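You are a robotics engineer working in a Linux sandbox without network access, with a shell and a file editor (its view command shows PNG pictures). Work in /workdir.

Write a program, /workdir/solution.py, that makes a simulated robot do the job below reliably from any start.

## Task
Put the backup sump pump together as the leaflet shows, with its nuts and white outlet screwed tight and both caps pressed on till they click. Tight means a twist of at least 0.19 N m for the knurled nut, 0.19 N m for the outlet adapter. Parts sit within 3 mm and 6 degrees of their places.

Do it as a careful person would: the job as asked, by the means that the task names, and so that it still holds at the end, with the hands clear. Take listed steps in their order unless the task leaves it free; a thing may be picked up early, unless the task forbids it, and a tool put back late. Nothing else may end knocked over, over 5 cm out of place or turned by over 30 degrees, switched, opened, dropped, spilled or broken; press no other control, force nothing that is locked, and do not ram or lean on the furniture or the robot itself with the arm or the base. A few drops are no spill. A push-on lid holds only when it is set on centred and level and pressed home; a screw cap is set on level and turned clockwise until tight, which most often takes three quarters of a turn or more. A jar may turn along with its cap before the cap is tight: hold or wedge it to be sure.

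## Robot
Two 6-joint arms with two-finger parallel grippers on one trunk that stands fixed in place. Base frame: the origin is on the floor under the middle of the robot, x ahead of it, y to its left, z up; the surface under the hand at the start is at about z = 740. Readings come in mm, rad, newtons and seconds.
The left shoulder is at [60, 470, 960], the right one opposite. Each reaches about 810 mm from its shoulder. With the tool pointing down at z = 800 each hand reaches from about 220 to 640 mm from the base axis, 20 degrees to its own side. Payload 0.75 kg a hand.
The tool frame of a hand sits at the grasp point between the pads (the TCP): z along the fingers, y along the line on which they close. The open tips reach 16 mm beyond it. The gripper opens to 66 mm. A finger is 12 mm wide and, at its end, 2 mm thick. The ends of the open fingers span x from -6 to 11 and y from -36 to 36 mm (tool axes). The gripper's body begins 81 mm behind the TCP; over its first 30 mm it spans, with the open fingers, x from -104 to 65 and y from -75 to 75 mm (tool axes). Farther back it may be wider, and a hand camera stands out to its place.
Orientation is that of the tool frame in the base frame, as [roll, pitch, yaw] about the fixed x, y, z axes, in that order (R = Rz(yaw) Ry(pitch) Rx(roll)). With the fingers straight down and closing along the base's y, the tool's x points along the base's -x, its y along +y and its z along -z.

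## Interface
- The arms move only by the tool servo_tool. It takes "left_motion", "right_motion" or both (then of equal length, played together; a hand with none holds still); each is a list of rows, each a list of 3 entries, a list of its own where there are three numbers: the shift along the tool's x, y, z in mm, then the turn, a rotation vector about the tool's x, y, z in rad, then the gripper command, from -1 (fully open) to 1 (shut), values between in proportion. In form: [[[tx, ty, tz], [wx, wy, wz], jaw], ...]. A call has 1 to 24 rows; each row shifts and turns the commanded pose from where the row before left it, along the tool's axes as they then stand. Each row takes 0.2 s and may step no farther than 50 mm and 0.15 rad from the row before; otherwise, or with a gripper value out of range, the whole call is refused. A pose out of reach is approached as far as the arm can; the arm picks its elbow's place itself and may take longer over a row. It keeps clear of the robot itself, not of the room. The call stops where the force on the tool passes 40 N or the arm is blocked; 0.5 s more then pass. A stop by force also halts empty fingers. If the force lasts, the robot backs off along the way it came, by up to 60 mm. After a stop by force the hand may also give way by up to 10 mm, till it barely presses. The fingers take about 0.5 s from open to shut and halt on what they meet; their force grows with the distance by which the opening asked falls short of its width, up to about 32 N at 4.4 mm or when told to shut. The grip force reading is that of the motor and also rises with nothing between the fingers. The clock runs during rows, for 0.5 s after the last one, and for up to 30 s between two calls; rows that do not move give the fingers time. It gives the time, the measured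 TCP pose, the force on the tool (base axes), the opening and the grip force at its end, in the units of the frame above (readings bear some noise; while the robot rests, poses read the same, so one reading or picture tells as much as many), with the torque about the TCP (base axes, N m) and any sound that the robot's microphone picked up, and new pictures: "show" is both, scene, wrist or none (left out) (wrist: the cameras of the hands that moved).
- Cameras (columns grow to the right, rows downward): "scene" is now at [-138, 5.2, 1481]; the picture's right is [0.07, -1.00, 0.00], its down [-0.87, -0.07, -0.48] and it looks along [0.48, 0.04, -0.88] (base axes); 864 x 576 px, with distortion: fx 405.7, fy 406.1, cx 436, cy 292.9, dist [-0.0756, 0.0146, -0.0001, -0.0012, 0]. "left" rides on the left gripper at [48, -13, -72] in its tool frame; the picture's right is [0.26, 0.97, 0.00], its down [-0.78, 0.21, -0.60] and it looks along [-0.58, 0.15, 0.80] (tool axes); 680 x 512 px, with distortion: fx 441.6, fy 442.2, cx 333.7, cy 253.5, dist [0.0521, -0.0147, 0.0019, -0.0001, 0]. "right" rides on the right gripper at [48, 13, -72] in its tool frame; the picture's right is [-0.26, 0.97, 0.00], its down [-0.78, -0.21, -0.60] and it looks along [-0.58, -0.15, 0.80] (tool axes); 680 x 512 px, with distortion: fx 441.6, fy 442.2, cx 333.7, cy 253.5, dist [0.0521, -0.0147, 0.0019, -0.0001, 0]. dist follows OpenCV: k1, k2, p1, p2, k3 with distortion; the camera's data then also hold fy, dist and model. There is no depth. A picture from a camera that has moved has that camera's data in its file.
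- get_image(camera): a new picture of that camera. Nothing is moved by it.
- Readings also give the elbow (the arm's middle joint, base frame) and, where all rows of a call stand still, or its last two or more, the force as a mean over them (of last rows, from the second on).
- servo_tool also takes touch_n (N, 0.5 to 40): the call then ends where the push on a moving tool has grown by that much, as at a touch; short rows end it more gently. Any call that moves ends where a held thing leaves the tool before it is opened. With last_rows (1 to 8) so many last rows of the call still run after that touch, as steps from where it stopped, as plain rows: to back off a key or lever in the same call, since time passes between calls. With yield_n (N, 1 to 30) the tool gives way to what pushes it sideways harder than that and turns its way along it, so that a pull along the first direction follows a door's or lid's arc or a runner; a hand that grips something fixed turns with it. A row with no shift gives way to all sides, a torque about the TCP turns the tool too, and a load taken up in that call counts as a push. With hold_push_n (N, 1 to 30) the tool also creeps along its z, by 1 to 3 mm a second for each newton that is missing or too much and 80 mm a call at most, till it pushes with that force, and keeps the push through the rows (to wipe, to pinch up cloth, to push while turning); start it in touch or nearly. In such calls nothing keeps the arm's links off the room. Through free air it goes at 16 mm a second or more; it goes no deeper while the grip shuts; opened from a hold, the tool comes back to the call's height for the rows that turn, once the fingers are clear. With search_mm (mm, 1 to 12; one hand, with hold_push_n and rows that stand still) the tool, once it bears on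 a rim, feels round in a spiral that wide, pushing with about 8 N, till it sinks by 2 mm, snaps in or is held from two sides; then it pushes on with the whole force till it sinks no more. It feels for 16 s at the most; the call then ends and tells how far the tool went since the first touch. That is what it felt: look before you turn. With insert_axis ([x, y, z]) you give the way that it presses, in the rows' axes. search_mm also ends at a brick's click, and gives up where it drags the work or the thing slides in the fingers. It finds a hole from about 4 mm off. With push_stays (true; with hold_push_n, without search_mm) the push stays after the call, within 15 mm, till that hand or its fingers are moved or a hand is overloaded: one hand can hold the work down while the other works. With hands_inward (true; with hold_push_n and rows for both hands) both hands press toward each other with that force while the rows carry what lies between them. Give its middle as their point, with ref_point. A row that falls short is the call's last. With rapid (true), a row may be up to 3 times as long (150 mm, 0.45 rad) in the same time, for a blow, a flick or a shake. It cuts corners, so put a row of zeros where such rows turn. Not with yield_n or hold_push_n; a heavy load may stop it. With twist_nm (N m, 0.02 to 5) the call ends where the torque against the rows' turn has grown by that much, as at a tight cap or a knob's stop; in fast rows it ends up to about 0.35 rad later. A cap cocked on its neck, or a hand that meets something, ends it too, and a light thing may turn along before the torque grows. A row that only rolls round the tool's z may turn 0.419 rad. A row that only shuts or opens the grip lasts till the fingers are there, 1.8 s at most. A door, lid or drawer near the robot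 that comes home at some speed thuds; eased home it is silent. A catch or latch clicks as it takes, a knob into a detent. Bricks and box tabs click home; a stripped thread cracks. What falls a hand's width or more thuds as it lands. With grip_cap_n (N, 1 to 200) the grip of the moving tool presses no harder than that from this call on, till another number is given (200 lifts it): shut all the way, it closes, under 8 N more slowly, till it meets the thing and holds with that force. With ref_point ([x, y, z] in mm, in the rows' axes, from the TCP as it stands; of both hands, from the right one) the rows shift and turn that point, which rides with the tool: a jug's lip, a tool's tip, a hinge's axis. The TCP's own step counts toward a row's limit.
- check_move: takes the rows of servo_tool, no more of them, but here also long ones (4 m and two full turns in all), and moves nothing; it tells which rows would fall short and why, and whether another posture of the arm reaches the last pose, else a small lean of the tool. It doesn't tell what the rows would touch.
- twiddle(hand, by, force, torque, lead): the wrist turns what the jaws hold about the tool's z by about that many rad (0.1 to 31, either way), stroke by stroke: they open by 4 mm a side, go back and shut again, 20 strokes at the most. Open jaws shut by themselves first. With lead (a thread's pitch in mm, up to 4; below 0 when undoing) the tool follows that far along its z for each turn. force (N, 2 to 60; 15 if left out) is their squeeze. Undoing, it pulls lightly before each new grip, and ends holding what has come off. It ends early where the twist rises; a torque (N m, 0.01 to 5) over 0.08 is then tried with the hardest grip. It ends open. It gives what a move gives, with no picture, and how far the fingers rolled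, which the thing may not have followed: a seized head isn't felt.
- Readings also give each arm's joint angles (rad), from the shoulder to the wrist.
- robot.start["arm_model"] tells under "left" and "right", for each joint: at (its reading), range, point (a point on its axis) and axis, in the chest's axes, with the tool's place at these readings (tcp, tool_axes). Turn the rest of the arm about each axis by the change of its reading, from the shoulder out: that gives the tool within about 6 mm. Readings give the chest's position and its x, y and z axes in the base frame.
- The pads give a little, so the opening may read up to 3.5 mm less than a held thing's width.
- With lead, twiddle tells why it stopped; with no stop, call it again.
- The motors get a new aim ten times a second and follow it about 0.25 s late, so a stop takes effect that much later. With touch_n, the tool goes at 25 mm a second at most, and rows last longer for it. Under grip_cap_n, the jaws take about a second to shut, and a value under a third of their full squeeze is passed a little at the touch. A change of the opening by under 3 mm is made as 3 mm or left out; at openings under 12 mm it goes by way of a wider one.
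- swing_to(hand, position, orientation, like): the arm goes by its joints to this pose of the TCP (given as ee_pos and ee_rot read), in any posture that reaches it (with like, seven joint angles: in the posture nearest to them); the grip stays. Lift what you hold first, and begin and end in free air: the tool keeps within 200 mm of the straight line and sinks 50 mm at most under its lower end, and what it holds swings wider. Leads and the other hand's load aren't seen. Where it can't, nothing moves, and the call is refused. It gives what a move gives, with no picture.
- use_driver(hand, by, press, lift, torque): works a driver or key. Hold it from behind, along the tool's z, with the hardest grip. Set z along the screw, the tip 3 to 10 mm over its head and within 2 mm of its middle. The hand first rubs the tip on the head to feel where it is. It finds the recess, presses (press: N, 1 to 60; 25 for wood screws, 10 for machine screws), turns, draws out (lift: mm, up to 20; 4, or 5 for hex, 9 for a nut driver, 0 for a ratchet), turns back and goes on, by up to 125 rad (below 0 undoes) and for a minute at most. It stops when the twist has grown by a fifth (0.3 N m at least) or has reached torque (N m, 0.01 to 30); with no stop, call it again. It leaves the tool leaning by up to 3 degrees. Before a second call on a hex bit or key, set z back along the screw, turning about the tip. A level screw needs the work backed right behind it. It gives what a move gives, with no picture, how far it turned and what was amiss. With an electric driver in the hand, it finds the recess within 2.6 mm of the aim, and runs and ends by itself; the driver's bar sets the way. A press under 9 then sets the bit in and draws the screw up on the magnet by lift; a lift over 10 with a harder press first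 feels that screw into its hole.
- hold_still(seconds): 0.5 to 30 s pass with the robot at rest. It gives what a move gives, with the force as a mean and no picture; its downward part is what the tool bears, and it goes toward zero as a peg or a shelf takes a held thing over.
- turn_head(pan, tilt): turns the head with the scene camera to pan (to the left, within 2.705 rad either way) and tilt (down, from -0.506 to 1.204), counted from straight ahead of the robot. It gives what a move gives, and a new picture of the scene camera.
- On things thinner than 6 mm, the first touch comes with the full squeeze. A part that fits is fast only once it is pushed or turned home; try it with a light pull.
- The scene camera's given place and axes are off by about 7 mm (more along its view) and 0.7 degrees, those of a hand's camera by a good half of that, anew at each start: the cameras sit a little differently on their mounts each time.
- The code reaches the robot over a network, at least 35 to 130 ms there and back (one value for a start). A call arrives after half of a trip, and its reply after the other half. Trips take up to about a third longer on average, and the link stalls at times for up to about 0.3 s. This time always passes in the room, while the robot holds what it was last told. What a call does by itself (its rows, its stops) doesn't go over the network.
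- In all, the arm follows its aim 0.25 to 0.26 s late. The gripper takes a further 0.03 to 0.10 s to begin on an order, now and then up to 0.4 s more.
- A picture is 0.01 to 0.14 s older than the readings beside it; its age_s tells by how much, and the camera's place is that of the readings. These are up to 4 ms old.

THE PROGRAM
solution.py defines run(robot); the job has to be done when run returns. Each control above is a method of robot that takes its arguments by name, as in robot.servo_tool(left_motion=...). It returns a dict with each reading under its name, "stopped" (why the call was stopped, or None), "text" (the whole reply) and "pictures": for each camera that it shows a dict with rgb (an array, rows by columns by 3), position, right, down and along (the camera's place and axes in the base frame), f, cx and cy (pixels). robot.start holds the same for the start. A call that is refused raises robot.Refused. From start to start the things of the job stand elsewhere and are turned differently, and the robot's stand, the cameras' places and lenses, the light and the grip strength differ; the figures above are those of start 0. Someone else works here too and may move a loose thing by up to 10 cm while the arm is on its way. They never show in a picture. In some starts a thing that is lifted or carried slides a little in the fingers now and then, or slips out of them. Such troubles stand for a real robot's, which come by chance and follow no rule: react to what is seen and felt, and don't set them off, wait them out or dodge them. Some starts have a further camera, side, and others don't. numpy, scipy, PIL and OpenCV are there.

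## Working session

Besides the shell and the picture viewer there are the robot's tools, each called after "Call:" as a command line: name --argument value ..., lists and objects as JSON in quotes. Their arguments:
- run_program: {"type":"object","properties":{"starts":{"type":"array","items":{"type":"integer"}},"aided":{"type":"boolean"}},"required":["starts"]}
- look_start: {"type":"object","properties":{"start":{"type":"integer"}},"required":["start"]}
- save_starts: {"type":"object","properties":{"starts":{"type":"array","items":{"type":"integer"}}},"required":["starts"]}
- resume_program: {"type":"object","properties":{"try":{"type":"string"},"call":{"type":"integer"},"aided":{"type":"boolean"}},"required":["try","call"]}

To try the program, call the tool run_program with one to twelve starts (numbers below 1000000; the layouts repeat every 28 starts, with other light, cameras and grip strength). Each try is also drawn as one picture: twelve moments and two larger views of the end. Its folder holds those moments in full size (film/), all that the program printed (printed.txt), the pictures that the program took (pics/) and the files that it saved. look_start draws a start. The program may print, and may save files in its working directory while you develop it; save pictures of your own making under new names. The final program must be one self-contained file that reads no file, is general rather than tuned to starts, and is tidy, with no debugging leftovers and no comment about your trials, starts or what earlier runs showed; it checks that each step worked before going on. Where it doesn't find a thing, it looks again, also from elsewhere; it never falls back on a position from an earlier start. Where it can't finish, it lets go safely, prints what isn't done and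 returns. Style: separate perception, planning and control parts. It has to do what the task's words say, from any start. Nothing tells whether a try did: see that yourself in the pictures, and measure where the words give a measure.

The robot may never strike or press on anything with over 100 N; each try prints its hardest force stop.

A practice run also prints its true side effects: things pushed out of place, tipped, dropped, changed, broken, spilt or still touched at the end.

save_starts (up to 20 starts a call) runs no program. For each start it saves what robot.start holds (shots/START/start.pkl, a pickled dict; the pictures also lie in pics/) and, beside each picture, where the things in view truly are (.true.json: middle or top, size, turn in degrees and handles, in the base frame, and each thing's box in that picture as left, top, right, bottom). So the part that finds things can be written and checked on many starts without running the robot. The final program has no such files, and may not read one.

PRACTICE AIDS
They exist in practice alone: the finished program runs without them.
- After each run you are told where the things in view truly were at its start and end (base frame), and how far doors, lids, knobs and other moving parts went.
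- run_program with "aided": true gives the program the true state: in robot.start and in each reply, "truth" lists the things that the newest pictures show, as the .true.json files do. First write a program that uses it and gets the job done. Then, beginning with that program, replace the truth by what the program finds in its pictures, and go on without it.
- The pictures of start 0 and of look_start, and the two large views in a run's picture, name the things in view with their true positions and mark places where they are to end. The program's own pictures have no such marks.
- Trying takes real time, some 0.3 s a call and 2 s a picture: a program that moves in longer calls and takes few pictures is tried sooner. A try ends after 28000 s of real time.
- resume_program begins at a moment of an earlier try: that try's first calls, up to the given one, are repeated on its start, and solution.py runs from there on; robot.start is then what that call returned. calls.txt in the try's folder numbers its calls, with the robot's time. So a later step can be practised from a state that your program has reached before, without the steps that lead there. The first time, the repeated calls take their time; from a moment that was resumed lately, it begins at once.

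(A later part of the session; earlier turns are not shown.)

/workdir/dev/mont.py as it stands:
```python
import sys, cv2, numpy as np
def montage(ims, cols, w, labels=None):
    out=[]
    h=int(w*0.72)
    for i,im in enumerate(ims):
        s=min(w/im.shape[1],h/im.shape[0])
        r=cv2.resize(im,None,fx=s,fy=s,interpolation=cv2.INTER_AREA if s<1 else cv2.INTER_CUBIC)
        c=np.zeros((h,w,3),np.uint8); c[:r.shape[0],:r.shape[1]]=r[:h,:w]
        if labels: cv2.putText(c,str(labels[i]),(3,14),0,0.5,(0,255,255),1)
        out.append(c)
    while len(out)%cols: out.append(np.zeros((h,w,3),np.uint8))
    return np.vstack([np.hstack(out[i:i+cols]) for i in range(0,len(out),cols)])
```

```bash
cd /workdir/dev; cat src/70_skills.py
```

```text
# ======================================================================================
# Control: looking and handling
# ======================================================================================

class Scout:
    """Moves the hands about and keeps the world's estimate true to their pictures."""

    def __init__(self, robot):
        self.world = World(['housing', 'rack'] + [seat.name for seat in SEATS])
        self.housing, self.arms = self.world['housing'], self.world.arms
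        self.rig, self.bench, self.chance = Rig(robot, self.world), Bench(), np.random.default_rng(0)

    def space(self, *but, other=None):
        return Space(self.world, self.bench, but, other=other)

    def held(self, hand):
        return next((thing for thing in self.world.known() if thing.carrier is self.arms[hand]), None)

    def travel(self, hand, tool, show=False):
        arm, thing = self.arms[hand], self.held(hand)
        if self.rig.drives[hand].adrift:
            self.rig.anchor(hand)
        spheres = hand_spheres(hand, max(arm.width, self.rig.drives[hand].opening))
        if thing:
            spheres = np.vstack([spheres, part_spheres(thing.shape, thing.local)])
        for _ in range(8):
            path = plan_path(self.space(other=OTHER[hand]), arm, within_reach(arm, tool), spheres)
            if self.rig.follow(hand, path, still=2 * show, show=show):
                return
            if not self.rig.stopped_by_friction(hand):
                break
        raise Setback(f'the {hand} arm was stopped on its way', arm.tool()[:3, 3])

    def rise(self, hand, height, **options):
        goal = lift(height) @ self.arms[hand].tool()
        for _ in range(4):
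            if self.rig.glide(hand, goal, **options) or not self.rig.stopped_by_friction(hand):
                break

    def park(self, hand):
        place = np.array([250, 370 * SIDE[hand], 1040])
        if norm(self.arms[hand].tool()[:3, 3] - place) > 40:
            self.travel(hand, shift(place) @ pointing(bearing(place - SHOULDER[hand]), 0))

    def make_way(self, hand):
        self.park(OTHER[hand])

    def settle(self, hand, goal, point, tolerance):
        """Nudge the tool till a point that rides on it is where the goal has it."""
        for _ in range(3):
            miss = spot(self.arms[hand].tool(), point) - spot(goal, point)
            note('  settle', miss)
            if norm(miss * (1, 1, 0.4)) < tolerance:
                break
            self.rig.glide(hand, goal)

    def look(self, hand, *wanted):
        """Refine the estimate by a new picture. Returns the wanted things that it does not bear out."""
        picture = self.world.develop(hand, self.rig.picture(hand))
        mark(self, hand, picture)
        seen = self.world.observe(hand, picture, wanted)
        unseen = [thing for thing in wanted if thing not in seen and not self.world.regain(hand, picture, thing)]
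        snap(self, hand, picture, seen, [thing for thing in wanted if thing not in seen and thing not in unseen])
        return unseen

    def expect(self, hand, *wanted):
        for thing in self.look(hand, *wanted):
            place = thing.place
            if thing.loose and thing.upset:
                self.world.lose(thing)
            thing.upset = thing.upset or thing.loose
            raise Setback(f'the {thing.name} is not seen where it should be', place)

    def study(self, hand, picture, least=0.0):
        """Go over a picture for what has gone from its place and for what is still to be found. Returns what is found."""
        world = self.world
        mark(self, hand, picture)
        seen = world.observe(hand, world.develop(hand, picture))
        for thing in world.known():
            if thing.misses >= 2 and not (thing.fixed or thing.in_hand or world.regain(hand, picture, thing)):
                note('lost', thing.name)
                world.lose(thing)
        found = find_missing(world, self.bench, hand, picture, least)
        seen.update(found)
        if world['motor'] in seen and world['motor'].carrier is None:
            turn_motor_by_pins(world, hand, picture, world['motor'])
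        snap(self, hand, picture, seen)
        return found

    def view_from(self, hand, tool):
        self.make_way(hand)
        self.rig.drives[hand].opening = OPEN
        self.travel(hand, tool, show=True)
        return self.rig.picture(hand)

    def inspect(self, thing):
        """Tell from close by how a part rests, which may not show from afar."""
        hand, tool = close_view(self.space(thing), thing, [hand for hand in SIDE if not self.held(hand)], self.chance)
        if hand is None:
            return
        picture, place, pose = self.view_from(hand, tool), thing.middle, thing.pose
        self.world.lose(thing)
        mark(self, hand, picture)
        seen = self.world.observe(hand, self.world.develop(hand, picture))
        if not find_on_bench(self.world, self.bench, hand, picture, thing, place):
            self.world.put(thing, pose, spread_of(5, 0.4, 0.01, 0.1))
            if not self.world.track(hand, picture, thing, 0.75, 0.85):
                self.world.lose(thing)
                thing.decoys.append(place)
        snap(self, hand, picture, seen | {thing})
        note('  inspected', thing.name, thing.known and (thing.middle, np.degrees(tilt_of(thing.pose)), np.degrees(bearing(thing.pose[:3, 2]))))

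    def survey(self):
        """Learn how the cameras sit and how the arms err, and find the bench top and all the parts."""
        shots = []
        for hand in SIDE:
            self.rig.anchor(hand)
            self.park(hand)
        for hand, arm in self.arms.items():
            pictures = []
            for (x, y), *way in FIRST_VIEWS:
                self.travel(hand, viewing(hand, np.array([x, y * SIDE[hand], TABLE]), *way), show=True)
                pictures.append(self.rig.picture(hand))
                shots.append((hand, arm.joints, pictures[-1]))
            arm.mount, arm.window = fit_mount(hand, pictures[:4]), pictures[-1]
            self.park(hand)
        for least in (15, 0):
            for hand, joints, picture in shots:
                self.world.moved(hand, joints, OPEN)
                self.study(hand, picture, least)
                if not least:
                    self.bench.add(self.world, hand, picture)
        self.rig.read(self.rig.reply)
        self.bench.update(self.world)
        self.search(least=3)
        self.world['rack'].fixed = True

    def search(self, near=None, least=0):
        """Look from new places, at least that often, till all things are found."""
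        last = None
        for count in range(28):
            missing = [thing for thing in self.world.things if thing.local is None]
            if not missing and count >= least:
                return
            for thing in missing if count in (8, 18) else ():
                thing.upset, thing.decoys, self.bench.searched[:] = True, [], 0
            interest = self.bench.interest(near)
            views = {hand: best_view(self.space(), hand, arm.window, interest) for hand, arm in self.arms.items()
                     if not self.held(hand)}
            last = hand = max(views, key=lambda hand: views[hand][0] * (1.4 if hand == last else 1))
            note('search', [thing.name for thing in missing], hand, views[hand][0], views[hand][1][:3, 3])
            picture = self.view_from(hand, views[hand][1])
            found = self.study(hand, picture)
            self.bench.add(self.world, hand, picture)
            self.bench.update(self.world)
            for thing in found:
                if thing.upset and thing.loose and len(thing.rests) > 1:
                    self.inspect(thing)
        raise DeadEnd('not found: ' + ', '.join(thing.name for thing in missing))


class Handler(Scout):
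    """Picks parts up, sets them down, passes them from hand to hand, and drags the housing."""

    def depth_of(self, thing, hold):
        """How far below a part's top the fingertips are in a hold."""
        up = thing.pose[2, :3] if thing.carrier is None else UP
        return ((thing.shape.hull - spot(hold, PAD_TIP)) @ up).max()

    def reach_for(self, hand, thing, hold):
        """Bring the open fingers round a part along their own line, looking on the way."""
        above = min(self.depth_of(thing, hold), 28 if thing.name == 'housing' else np.inf)
        self.rig.drives[hand].opening = GRIPS[thing.name].opening
        self.travel(hand, thing.pose @ hold @ lift(-above - 45), show=True)
        for back, step in ((above + 8, 12), (0, 7)):
            self.expect(hand, thing)
            if not back:
                self.settle(hand, thing.pose @ hold @ lift(-above - 8), PAD_TIP, 2.5)
            if not self.rig.glide(hand, thing.pose @ hold @ lift(-back), step, still=1, show=True):
                raise Setback(f'the fingers met something on their way to the {thing.name}', thing.place)
        self.look(hand, thing)
        self.settle(hand, thing.pose @ hold, PAD_TIP, 1.3)

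    def pinch(self, hand, thing):
        grip = GRIPS[thing.name]
        self.rig.play(hand, opening=0)
        thing.upset = thing.name != 'housing'
        note('  shut', thing.name, self.arms[hand].width, self.rig.reply[hand + '_finger_force'])
        if not grip.fits(self.arms[hand].width):
            self.rig.play(hand, opening=grip.opening)
            raise Setback(f'the fingers did not get the {thing.name}', thing.place)

    def take(self, hand, thing, hold):
        """Shut the fingers on a part, which they centre between them."""
        self.reach_for(hand, thing, hold)
        self.pinch(hand, thing)
        tool = self.arms[hand].tool()
        aside = (inverse(tool) @ thing.pose @ hold)[1, 3]
        self.world.put(thing, shift(-aside * tool[:3, 1]) @ thing.pose, spread_of(0.1, 0.1, 0.002, 0.02), self.arms[hand])
        self.world.let_slide(thing, SLIDING)

    def check_hold(self, hand, thing, *others, hidden=False):
        """Look at a held part, which may have slid in the fingers or out of them. One that may be hidden need only be felt."""
        if not GRIPS[thing.name].fits(self.arms[hand].width):
            raise Setback(f'the {thing.name} is not in the hand', thing.place)
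        self.world.let_slide(thing)
        for unseen in self.look(hand, thing, *others):
            if not hidden and (unseen is thing or unseen.misses):
                raise Setback(f'the {unseen.name} is not seen where it should be', unseen.place)

    def take_weight(self, hand, thing):
        """Let the arm bear a heavy part, after sliding it nearer if the shoulder could not lift it from where it stands."""
        arm, drive, mass = self.arms[hand], self.rig.drives[hand], GRIPS[thing.name].mass
        offset = plan_slide(self.space(), arm, thing)
        goal = shift(offset) @ arm.tool()
        drive.bear(mass / 2)
        for _ in range(4):
            note('  slide', offset, 'torque', shoulder_torque(arm.joints, mass), 'left', goal[:3, 3] - arm.tool()[:3, 3])
            if norm((goal - arm.tool())[:2, 3]) < 12:
                break
            self.rig.glide(hand, goal, 6, free=False, still=1)
        drive.bear(mass)

    def pick(self, hand, thing, hold):
        self.make_way(hand)
        self.take(hand, thing, hold)
        if GRIPS[thing.name].mass:
            self.take_weight(hand, thing)
        self.rise(hand, 40, step=10, still=1, show=True)
        self.check_hold(hand, thing)
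        note('  in hand', to_twist(thing.local @ hold) * (1, 1, 1, 57, 57, 57))

    def let_go(self, hand, thing, pose, covariance, carrier=None):
        """Open the fingers, take the part as left at a pose, and rise to look at it."""
        self.rig.play(hand, opening=min(self.arms[hand].width + 10, OPEN))
        self.rig.drives[hand].bear(0.0)
        self.world.put(thing, pose, covariance, carrier)
        self.rise(hand, self.depth_of(thing, inverse(pose) @ self.arms[hand].tool()) + 12, still=1, show=True)
        self.expect(hand, thing)

    def set_down(self, hand, thing, site):
        spin = best_spin(self.space(), hand, thing, site, 40)
        if spin is None:
            raise Setback(f'the {thing.name} cannot be set down as it is held')
        self.travel(hand, lift(35) @ site @ spin @ inverse(thing.local), show=True)
        self.world.let_slide(thing)
        self.look(hand, thing)
        self.rig.glide(hand, lift(-1.5) @ site @ spin @ inverse(thing.local), 6, free=False)
        self.let_go(hand, thing, thing.at_rest(thing.pose), spread_of(4.0, 0.4, 0.01, 0.08) if lies(site) else spread_of(2.0, 0.3, 0.003, 0.03))

    def shift_part(self, thing, leg):
        self.pick(leg.hand, thing, leg.hold)
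        self.set_down(leg.hand, thing, leg.site)

    def hand_over(self, giver, thing, to_go):
        """Pass a part to the other hand in the air."""
        taker = OTHER[giver]
        cost, pose, hold = plan_meeting(self.space(), thing, giver, inverse(thing.local), to_go)
        note('  meeting', cost, pose is not None and (pose[:3, 3], np.degrees(tilt_of(pose)), np.degrees(np.pi - tilt_of(hold))))
        if np.isinf(cost):
            raise Setback(f'the {thing.name} cannot be passed on as it is held')
        self.make_way(giver)
        self.travel(giver, pose @ inverse(thing.local), show=True)
        self.check_hold(giver, thing)
        self.take(taker, thing, hold)
        self.rig.play(giver, opening=GRIPS[thing.name].width + 12)
        self.rig.glide(giver, self.arms[giver].tool() @ lift(-65))
        self.park(giver)
        self.check_hold(taker, thing)
        note('  in hand', to_twist(thing.local @ hold) * (1, 1, 1, 57, 57, 57))

    def tug(self, hand, direction):
        """Draw the pinched housing a little way, by the wrist and the waist alone: the other joints' friction would stop the call."""
        rig, arm, drive = self.rig, self.arms[hand], self.rig.drives[hand]
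        joints, start = arm.joints, spot(arm.tool(), PAD_TIP)
        motion, used, stroke = tip_motion(joints), [0, 3, 4, 5], np.zeros(6)
        demands = np.array([motion[0], motion[1], motion[5], heading(joints[0]) @ motion[3:]])
        stroke[used] = np.linalg.solve(demands[:, used], np.r_[40 * direction[:2], 0, 0])
        force = np.where(stroke == 0, *[drive.bias_for(joints, pull * direction + 9 * UP) for pull in (4, 9)])
        rig.play(hand, [drive.at_ease(joints) + gone * stroke + share * force
                        for gone, share in ((0, 0.4), (0, 0.8), (0.2, 1), (0.4, 1), (0.6, 1), (0.8, 1), (1, 1))], still=1)
        rig.ease(hand)
        gone = (spot(arm.tool(), PAD_TIP) - start) * (1, 1, 0)
        rig.play(hand, opening=GRIPS['housing'].opening, show=True)
        self.world.put(self.housing, shift(gone) @ self.housing.pose, spread_of(5, 0.3, 0.003, 0.08))
        self.expect(hand, self.housing)
        note('  tug', hand, np.degrees(bearing(direction)), 'gone', gone, 'now', self.housing.place, np.degrees(bearing(self.housing.pose[:3, 0])))

    def draw_near(self):
        """Drag the housing to where the hands can work on it, moving aside the parts that are in its way."""
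        at_wall, hold, stuck = None, None, []
        for _ in range(30):
            tugs, blockers = plan_drag(self.world, self.bench, stuck)
            note('drag plan', [(hand[0], int(np.degrees(bearing(direction)))) for hand, direction, _ in tugs], [thing.name for thing in blockers])
            hand, direction, _ = tugs[0] if tugs and not blockers else (None,) * 3
            last, hold = hold, hand and plan_tug(self.space(), hand, direction, hold if hand == at_wall else None)
            if at_wall and (hand != at_wall or hold is None or norm(spot(hold, PAD_TIP) - spot(last, PAD_TIP)) > 25
                            or hold[:3, 1] @ last[:3, 1] < 0.9):
                self.rise(at_wall, 45)
                at_wall = None
            if blockers:
                leg = plan_clearing(self.world, self.bench, blockers[0], tugs)
                if np.isinf(leg.cost):
                    stuck.append(blockers[0])
                else:
                    self.shift_part(blockers[0], leg)
                continue
            if hold is None:
                return
            if at_wall:
                self.rig.glide(hand, self.housing.pose @ hold, 7, still=1)
            else:
                self.make_way(hand)
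                self.reach_for(hand, self.housing, hold)
            at_wall = hand
            self.pinch(hand, self.housing)
            self.tug(hand, direction)
        raise Setback('the housing does not come within reach')
```

```bash
cd /workdir/dev; python ov.py 049_start25 196 209 -w 400; cat ov.py; ls /workdir/runs/049_start25/film
```

```text
"""python ov.py run n1 n2 ... [-w width] : montage of overlay pictures to view/a.png"""
import sys,glob,cv2
from mont import montage
a=sys.argv[1:];w=None;cols=None
if '-w' in a: i=a.index('-w');w=int(a[i+1]);del a[i:i+2]
d=sorted(glob.glob(f'/workdir/runs/{a[0]}*'))[-1];ns=[]
for x in a[1:]:
    if '-' in x: p,q=x.split('-');ns+=range(int(p),int(q)+1)
    else: ns.append(int(x))
ims=[cv2.imread(f'{d}/ov/{n:03d}.jpg') for n in ns];ims=[i for i in ims if i is not None]
cols=1 if len(ims)==1 else 2 if len(ims)<=4 else 3 if len(ims)<=9 else 4
cv2.imwrite('/workdir/view/a.png',montage(ims,cols,w or (680 if cols<3 else 520 if cols==3 else 400)))
00_0s.png
01_49s.png
02_130s.png
03_212s.png
04_350s.png
05_542s.png
06_837s.png
07_1030s.png
08_1272s.png
09_1572s.png
10_2042s.png
11_2467s.png
```

View /workdir/view/a.png

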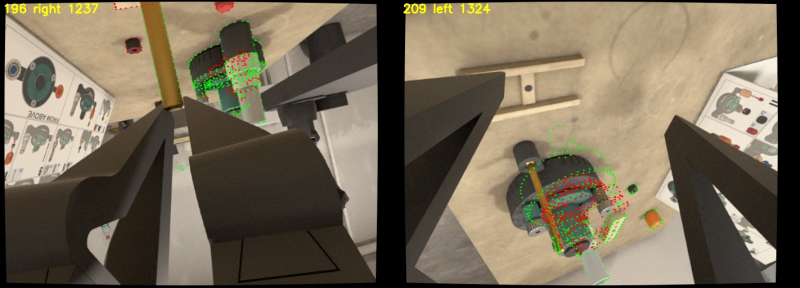

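```bash
cd /workdir/dev; cat src/40_world.py
```

```text
# ======================================================================================
# Perception: one estimate of the arms' errors and of where all things are
# ======================================================================================

class ArmModel:
    """How an arm's true pose differs from its readings."""
    OFFSETS, SAG, BASE, WOBBLE, MOUNT = (slice(6 * i, 6 * i + 6) for i in range(5))
    SPREADS = np.r_[np.radians([1.5, 1.5, 2, 3, 2.5, 2]), np.radians([0, 0.08, 0.12, 0.5, 0.5, 0]),
                    [3.0] * 3, [0.008] * 3, [0.8] * 3, [0.004] * 3, [0.25] * 3, [0.002] * 3]

    def __init__(self, hand, slot):
        self.hand, self.slot = hand, slot
        self.errors = np.zeros(len(self.SPREADS))
        self.mount = nominal_mount(hand)
        self.joints, self.width = None, OPEN
        self.bench_tone, self.window = None, None

    def base(self):
        return shift(SHOULDER[self.hand]) @ from_twist(self.errors[self.BASE])

    def bend(self, joints):
        return self.errors[self.OFFSETS] + self.errors[self.SAG] * gravity_torques(joints)

    def frames(self, joints):
        frames = [self.base() @ frame for frame in link_frames(joints + self.bend(joints))]
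        return frames[:6] + [frames[6] @ from_twist(self.errors[self.WOBBLE])]

    def tool(self, joints=None):
        return self.frames(self.joints if joints is None else joints)[6]

    def camera_on_tool(self):
        return self.mount @ from_twist(self.errors[self.MOUNT])

    def camera(self):
        return self.tool() @ self.camera_on_tool()

    def readings_for(self, tool):
        """Joint readings at which the tool truly has this pose, and how far the elbow is then bent."""
        true = joints_for(inverse(self.base()) @ tool @ inverse(from_twist(self.errors[self.WOBBLE])))
        joints = true - self.bend(true - self.errors[self.OFFSETS])
        return joints, np.minimum(true[..., 2], joints[..., 2]) - ELBOW_STRAIGHT

    def locate(self, size):
        """The tool's pose, and its twist in the base frame for each of the estimate's errors."""
        frames = self.frames(self.joints)
        axes = np.array([adjoint(frame)[:, 3 + axis] for frame, axis in zip(frames, JOINT_AXES)]).T
        jacobian = np.zeros((6, size))
        jacobian[:, self.slot] = np.hstack([axes, axes * gravity_torques(self.joints), adjoint(self.base()),
                                            adjoint(frames[6]), np.zeros((6, 6))])
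        return frames[6], jacobian

    def correct(self, change):
        self.errors += change[self.slot]


class Thing:
    """A part or a piece of furniture. Its pose is given in the frame of what carries it, if anything does.

    One that is upset may have fallen over. Its haunt is the seat it was last at, its decoys are places that only looked like it.
    """

    def __init__(self, name, slot):
        self.name, self.shape, self.slot = name, SHAPES[name], slot
        self.carrier, self.local = None, None
        self.rests = [self.shape.resting(tilt) for tilt in np.radians([0, *FALLEN_TILTS.get(name, ())])]
        self.misses, self.fixed, self.upset, self.haunt, self.decoys = 0, False, False, None, []

    @property
    def known(self):
        return self.local is not None and (self.carrier is None or self.in_hand or self.carrier.known)

    @property
    def pose(self):
        if self.carrier is None:
            return self.local
        return (self.carrier.tool() if self.in_hand else self.carrier.pose) @ self.local

    @property
    def in_hand(self):
        return isinstance(self.carrier, ArmModel)

    @property
    def place(self):
        return self.pose[:3, 3]

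    @property
    def loose(self):
        return self.carrier is None and self.name not in ('housing', 'rack')

    @property
    def middle(self):
        return spot(self.pose, self.shape.height / 2 * UP)

    @property
    def fallen(self):
        return not self.in_hand and tilt_of(self.pose) > 1

    def looks(self):
        return self.shape.seen_at(tilt_of(self.pose))

    def at_rest(self, pose):
        """Of the poses in which the thing rests on the bench top, the one most like this."""
        rest = min(self.rests, key=lambda rest: abs(tilt_of(rest) - tilt_of(pose)))
        rest = turn(Z, bearing(pose[:3, Z if lies(rest) else X])) @ rest
        return shift((*(pose - rest)[:2, 3], TABLE)) @ rest

    def with_carriers(self):
        return [self] + (self.carrier.with_carriers() if isinstance(self.carrier, Thing) else [])

    def locate(self, size):
        base, jacobian = self.carrier.locate(size) if self.carrier else (np.eye(4), np.zeros((6, size)))
        jacobian[:, self.slot] += adjoint(base @ self.local)
        return base @ self.local, jacobian

    def correct(self, change):
        if self.local is not None:
            self.local = self.local @ from_twist(change[self.slot])


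def spread_of(across, up, tilt, yaw):
    """Covariance of a pose whose errors are given along and about the level and the upright axes."""
    return np.diag(np.square([across, across, up, tilt, tilt, yaw]))


def turned(covariance, pose):
    """A covariance given in the axes that hold a pose, in the pose's own axes."""
    axes = np.kron(np.eye(2), pose[:3, :3])
    return axes.T @ covariance @ axes


def matcher(thing):
    return match_edges if thing.name in PLAIN and not lies(thing.pose) else match_colours


# How far a part may be off, along and about the tool's axes: when it has been gripped or has slid, has met something, or neither.
SLIDING, YIELDING, CREEPING = np.array([(2.0, 0.5, 2.0, 0.02, 0.05, 0.02), (0.6, 0.02, 0.6, 0.0005, 0.04, 0.0005),
                                        (0.3, 0.04, 0.3, 0.0012, 0.01, 0.0012)])


class World:
    """A Kalman filter over the arms' errors and the things' poses, fed by the edges in the pictures."""

    def __init__(self, names):
        count = len(ArmModel.SPREADS)
        self.arms = {hand: ArmModel(hand, slice(i * count, (i + 1) * count)) for i, hand in enumerate(SIDE)}
        self.things = [Thing(name, slice(2 * count + 6 * i, 2 * count + 6 * i + 6)) for i, name in enumerate(names)]
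        self.covariance = np.diag(np.r_[ArmModel.SPREADS, ArmModel.SPREADS, np.ones(6 * len(names))] ** 2)
        self.size = len(self.covariance)

    def __getitem__(self, name):
        return next(thing for thing in self.things if thing.name == name)

    def known(self, but=()):
        return [thing for thing in self.things if thing.known and thing not in but]

    def put(self, thing, pose, covariance, carrier=None):
        """Start a thing's estimate anew at a pose in the base frame, with a covariance in the base frame's axes."""
        base = np.eye(4) if carrier is None else carrier.locate(self.size)[0]
        thing.carrier, thing.local, thing.misses = carrier, inverse(base) @ pose, 0
        self.covariance[thing.slot], self.covariance[:, thing.slot] = 0, 0
        self.loosen(thing, covariance)

    def loosen(self, thing, covariance):
        self.covariance[thing.slot, thing.slot] += turned(covariance, thing.pose)

    def pin(self, thing, height):
        """Take it as known that a thing which is estimated to sit this high over its seat is in fact on it."""
        link = self.covariance[thing.slot.start + Z].copy()
        gain = link / (link[thing.slot.start + Z] + 0.15 ** 2)
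        self.correct(-height * gain)
        self.covariance -= np.outer(gain, link)

    def correct(self, change):
        for member in [*self.arms.values(), *self.things]:
            member.correct(change)

    def let_slide(self, thing, spreads=CREEPING):
        """Allow for a held thing's sliding and swivelling between the pads, along and about the tool's axes."""
        motion = adjoint(inverse(thing.local) @ PADS) * spreads
        self.covariance[thing.slot, thing.slot] += motion @ motion.T

    def spin(self, thing, rotation):
        """Take a thing as turned in its own frame."""
        axes = np.eye(self.size)
        axes[thing.slot, thing.slot] = adjoint(inverse(rotation))
        thing.local, self.covariance = thing.local @ rotation, axes @ self.covariance @ axes.T

    def lose(self, thing):
        thing.carrier = thing.local = None

    def moved(self, hand, joints, width):
        """Take new readings. The part of the error that no model explains changes with the distance gone."""
        arm = self.arms[hand]
        gone = 0 if arm.joints is None else norm((joints - arm.joints) * (1, 1, 1, 0.7, 0.7, 0.4))
        arm.joints, arm.width = joints, width
        if gone > 0.003:
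            keep = 0.96 * np.exp(-gone / 0.7)
            index = np.arange(self.size)[arm.slot][arm.WOBBLE]
            arm.errors[arm.WOBBLE] *= keep
            self.covariance[index] *= keep
            self.covariance[:, index] *= keep
            self.covariance[index, index] += (1 - keep ** 2) * arm.SPREADS[arm.WOBBLE] ** 2

    def seen_from(self, hand, thing):
        """A thing's pose in a camera's frame, and that pose's twist for each of the estimate's errors."""
        arm = self.arms[hand]
        tool, motion = arm.locate(self.size)
        camera = tool @ arm.camera_on_tool()
        motion[:, arm.slot][:, arm.MOUNT] = adjoint(camera)
        pose, jacobian = thing.locate(self.size)
        return inverse(camera) @ pose, adjoint(inverse(pose)) @ (jacobian - motion)

    def scene(self, hand, but=()):
        to_camera = inverse(self.arms[hand].camera())
        return [(thing.shape, to_camera @ thing.pose) for thing in self.known(but)]

    def absorb(self, hand, thing, fit):
        total = np.zeros(self.size)
        for _ in range(3):
            pose, jacobian = self.seen_from(hand, thing)
            link = self.covariance @ jacobian.T
            gain = link @ np.linalg.inv(np.eye(6) + fit.information @ jacobian @ link)
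            change = gain @ (fit.information @ (to_twist(inverse(pose) @ fit.pose) + jacobian @ total) + fit.pull) - total
            total += change
            self.correct(change)
        self.covariance -= gain @ fit.information @ link.T
        self.covariance = (self.covariance + self.covariance.T) / 2

    def develop(self, hand, picture):
        """Mask the hands in a picture and take the bench top's colour from it."""
        arm, other = self.arms[hand], self.arms[OTHER[hand]]
        picture.hide_fingers(arm.camera_on_tool(), arm.width)
        if norm(other.tool()[:3, 3] - arm.tool()[:3, 3]) < 250:
            spheres = hand_spheres(other.hand, other.width)
            picture.hide_balls(carry(inverse(arm.camera()) @ other.tool(), spheres[:, :3]), spheres[:, 3])
        pixels = picture.grid(8).reshape(-1, 2)
        rays, tone = picture.rays(pixels), picture.at(picture.tone, pixels)
        x, y, _ = self.on_plane(hand, rays, TABLE).T
        bare = picture.at(picture.free, pixels) & (cast_scene(self.scene(hand), rays)[1] < 0)
        bare &= (x > 240) & (x < 850) & (y > -460) & (y < 680) & (tone[:, 1] - tone[:, 2] > 0.15) & (tone[:, 0] > 3.9)
        if arm.bench_tone is not None:
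            bare &= norm((tone - arm.bench_tone)[:, 1:]) < 0.12
        if bare.mean() > 0.04:
            tone = tone[bare][::3]
            support = (norm((tone[:, None] - tone[::4]) * (0.2, 1, 1)) < 0.05).sum(1)
            arm.bench_tone = np.median(tone[norm((tone - tone[support.argmax()]) * (0.2, 1, 1)) < 0.07], 0)
        picture.bench = np.median(tone, 0) if arm.bench_tone is None else arm.bench_tone
        return picture

    def on_plane(self, hand, rays, height):
        camera = self.arms[hand].camera()
        rays = rays @ camera[:3, :3].T
        return camera[:3, 3] + rays * (height - camera[2, 3]) / np.minimum(rays[:, 2:], -1e-3)

    def shown_area(self, hand, picture, thing):
        """Roughly how many pixels of a thing the picture should show."""
        hull = carry(inverse(self.arms[hand].camera()) @ thing.pose, thing.shape.hull)
        pixels = picture.project(hull)
        shown = (hull[:, 2] > 20) & picture.at(picture.free, pixels)
        return cv2.contourArea(cv2.convexHull(pixels[shown].astype(np.float32))) * shown.mean() if shown.any() else 0.0

    def measure(self, hand, picture, thing, reach=None):
        """Fit a thing to a picture, searching as far as it may be off; None if too little of it shows."""
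        pose, jacobian = self.seen_from(hand, thing)
        prior = jacobian @ self.covariance @ jacobian.T + spread_of(0.05, 0.05, 1e-3, 1e-3)
        shape, others, match = thing.looks(), self.scene(hand, [thing]), matcher(thing)
        doubt = reach / 3.5 if reach else twist_for_offset(picture, shape, pose, prior, np.zeros(2))[1]
        cover = match(picture, shape, pose, others, min(3.5 * doubt, 90) if doubt > 1.5 else 0)
        if cover.area < max(60, doubt ** 2):
            return None
        start = twist_for_offset(picture, shape, pose, prior, cover.offset)[0]
        fit = fit_edges(picture, shape, pose, prior, others, start, 3 + 1.5 * doubt)
        return fit and (fit, match(picture, shape, fit.pose, others))

    def try_turns(self, hand, picture, thing, measured):
        """A thing whose round faces fit but not the rest may have been turned. Take up a turn that fits clearly better."""
        before, trials = self.state(), []
        for angle in np.radians([0, -6, 6, -13, 13, -21, 21, -30, 30]):
            self.spin(thing, turn(Z, angle))
            self.loosen(thing, spread_of(3.0, 0, 0, 0.05 * bool(angle)))
            trial = self.measure(hand, picture, thing)
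            trials.append((trial[0].quality * min(1, trial[0].count / measured[0].count + 0.15) if trial else 0, self.state(), trial))
            self.restore(before)
        quality, state, trial = max(trials, key=lambda trial: trial[0])
        note('  TURNS', measured[0].quality, trials[0][0], quality)
        if quality < max(0.7, measured[0].quality + 0.15, trials[0][0] + 0.12):
            return measured
        self.restore(state)
        return trial

    def track(self, hand, picture, thing, edges=0.52, both=0.87):
        """Refine the estimate by a thing in a picture. True if it is there, False if not, None if it can't be told.

        Its edges have to agree by so much, and its edges and colours together by so much.
        """
        measured = self.measure(hand, picture, thing)
        if measured is None:
            return None
        if thing.name == 'housing' and measured[0].quality < 0.64 and measured[0].count > 280:
            measured = self.try_turns(hand, picture, thing, measured)
        fit, cover = measured
        note('       ', thing.name, 'q%.2f c%.2f s%.0f n%d sh%.2f' % (fit.quality, cover.score, fit.surprise, fit.count, cover.share))
        if fit.quality < edges or fit.quality + 0.5 * min(cover.score, 0.7) < both or fit.surprise > 30:
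            return False if cover.share > 0.6 and fit.count > 15 else None
        self.absorb(hand, thing, fit)
        return True

    def state(self):
        return (self.covariance.copy(), [arm.errors.copy() for arm in self.arms.values()],
                [thing.local for thing in self.things])

    def restore(self, state):
        self.covariance = state[0].copy()
        for arm, errors in zip(self.arms.values(), state[1]):
            arm.errors = errors.copy()
        for thing, local in zip(self.things, state[2]):
            thing.local = local

    def slid_poses(self, hand, picture, thing):
        """The poses between the pads in which a held thing best agrees with a picture's colours."""
        to_camera, others = inverse(self.arms[hand].camera()) @ thing.carrier.tool(), self.scene(hand, [thing])
        swivels = PADS @ turn(Y, np.radians(np.arange(-32, 33, 4))) @ inverse(PADS) @ thing.local
        poses = [shift((x, 0, 0)) @ swivel @ lift(z) for swivel in swivels for x in (-4, 0, 4) for z in (-14, -7, 0, 6)]
        match, shape = matcher(thing), thing.looks()
        covers = [match(picture, shape, to_camera @ pose, others) for pose in poses]
        return [poses[index] for index in np.argsort([-cover.score * min(1, cover.area / 300) for cover in covers])[:4]]

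    def regain(self, hand, picture, thing):
        """Look farther round for a thing that may have been pushed or may have slid, and then make do with a fair fit."""
        before, loose = self.state(), thing.carrier is not None or thing.name == 'ring'

        def widen():
            if thing.in_hand:
                self.let_slide(thing, SLIDING)
                yield
                for pose in self.slid_poses(hand, picture, thing):
                    thing.local = pose
                    self.let_slide(thing, SLIDING)
                    yield
            for size in () if thing.in_hand else (3.0, 9.0):
                self.loosen(thing, spread_of(size, size * loose, 0.025 * size * loose, 0.015 * size))
                yield

        def fits_fairly():
            if not thing.in_hand:
                return self.track(hand, picture, thing, 0.42, 0.75)
            if self.track(hand, picture, thing, 0.42, 0.6):
                return True
            self.let_slide(thing, SLIDING)
            return self.track(hand, picture, thing, 0.5, 0.65)

        for _ in widen():
            if self.track(hand, picture, thing, 0.66, 0.8 if thing.in_hand else 0.87):
                break
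            self.restore(before)
        else:
            if not fits_fairly():
                return False
        thing.misses = 0
        return True

    def observe(self, hand, picture, wanted=None, most=7):
        """Refine the estimate by the wanted things and the largest others in a picture. Returns those that were seen.

        If many then disagree, the thing that was fitted first may have misled, and is tried last instead.
        """
        areas = {thing: self.shown_area(hand, picture, thing) * (0.1 if thing.name in PLAIN else 1) for thing in self.known()}
        order = sorted((thing for thing in areas if areas[thing] > 5), key=areas.get, reverse=True)
        order = [thing for rank, thing in enumerate(order) if wanted is None or rank < most or thing in wanted]
        before, tries = self.state(), []
        for _ in range(3):
            self.restore(before)
            verdicts = {thing: self.track(hand, picture, thing) for thing in order}
            seen, missed = ([thing for thing in order if verdicts[thing] is value] for value in (True, False))
            tries.append((len(seen) - len(missed), self.state(), seen, missed))
            if not seen or len(missed) < max(2, len(seen) / 2):
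                break
            order.append(order.pop(order.index(seen[0])))
        _, state, seen, missed = max(tries, key=lambda attempt: attempt[0])
        self.restore(state)
        seen = {carrier for thing in seen for carrier in thing.with_carriers()}
        for thing in seen.union(missed):
            thing.misses = 0 if thing in seen else thing.misses + 1
        return seen
```

```bash
cd /workdir/dev; python ov.py 049_start25 197-208 -w 400; W=200; grep -n -A400 '^1218.4 .*===== rod' /workdir/runs/049_start25/log.txt | grep -v '? ' | awk '{sub(/^[0-9]+[-:]/,"");} $1>1240 && $1<1262' | cut -c1-150
```

```text
1249.7         cap q0.98 c0.88 s0 n62 sh1.00
1249.7         rod q0.96 c0.70 s11 n69 sh0.67
1249.7     pic 197 right seen cap rod | miss
1251.4         cap q0.98 c0.87 s0 n61 sh1.00
1251.4         rod q0.93 c0.69 s1 n70 sh0.70
1251.4     pic 198 right seen cap rod | miss
1251.4   at [-5.2  0.9 42. ] tilt 1.48 [0. 0.]
1253.0         cap q0.98 c0.86 s1 n61 sh1.00
1253.0         rod q0.95 c0.75 s2 n65 sh0.69
1253.0   REGAINED rod
1253.0     pic 199 right seen cap | miss
1253.0   at [-7.9  3.8 39.1] tilt 2.53 [0. 0.]
1253.0   settle [ 2.7  8.3 14.1]
1254.2   settle [ 2.5  5.2 13.8]
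1255.2   settle [ 2.6  4.9 13.5]
1258.5         cap q0.97 c0.89 s0 n64 sh1.00
1258.5         rod q0.94 c0.75 s0 n62 sh0.70
1258.5     pic 200 right seen cap rod | miss
1258.5   lowered [-9.3  7.3 38. ] tilt 2.81 [-2.1, -5.6, 8.7]
1258.5    TRUE pump housing in housing [0. 0. 0.] foot [740.0, 824.0] tilt 0 yaw -83.0
1258.5    TRUE float rod in housing [-119.8    1.3   30.5] foot [770.0, 905.0] tilt 2 yaw -131.0
1259.6         cap q0.98 c0.89 s1 n68 sh1.00
1259.6         rod q0.57 c0.70 s5 n67 sh0.70
1259.6     pic 201 right seen cap rod | miss
1259.6   at [ 0.3  0.9 37.4] tilt 0.74 [0. 0.]
1261.0         cap q0.98 c0.90 s0 n68 sh1.00
1261.0         rod q0.87 c0.71 s6 n67 sh0.70
1261.0     pic 202 right seen cap rod | miss
1261.0   at [-2.9  2.5 37.5] tilt 2.96 [0. 0.]
1261.0   settle [ 2.1  3.1 12.6]
```

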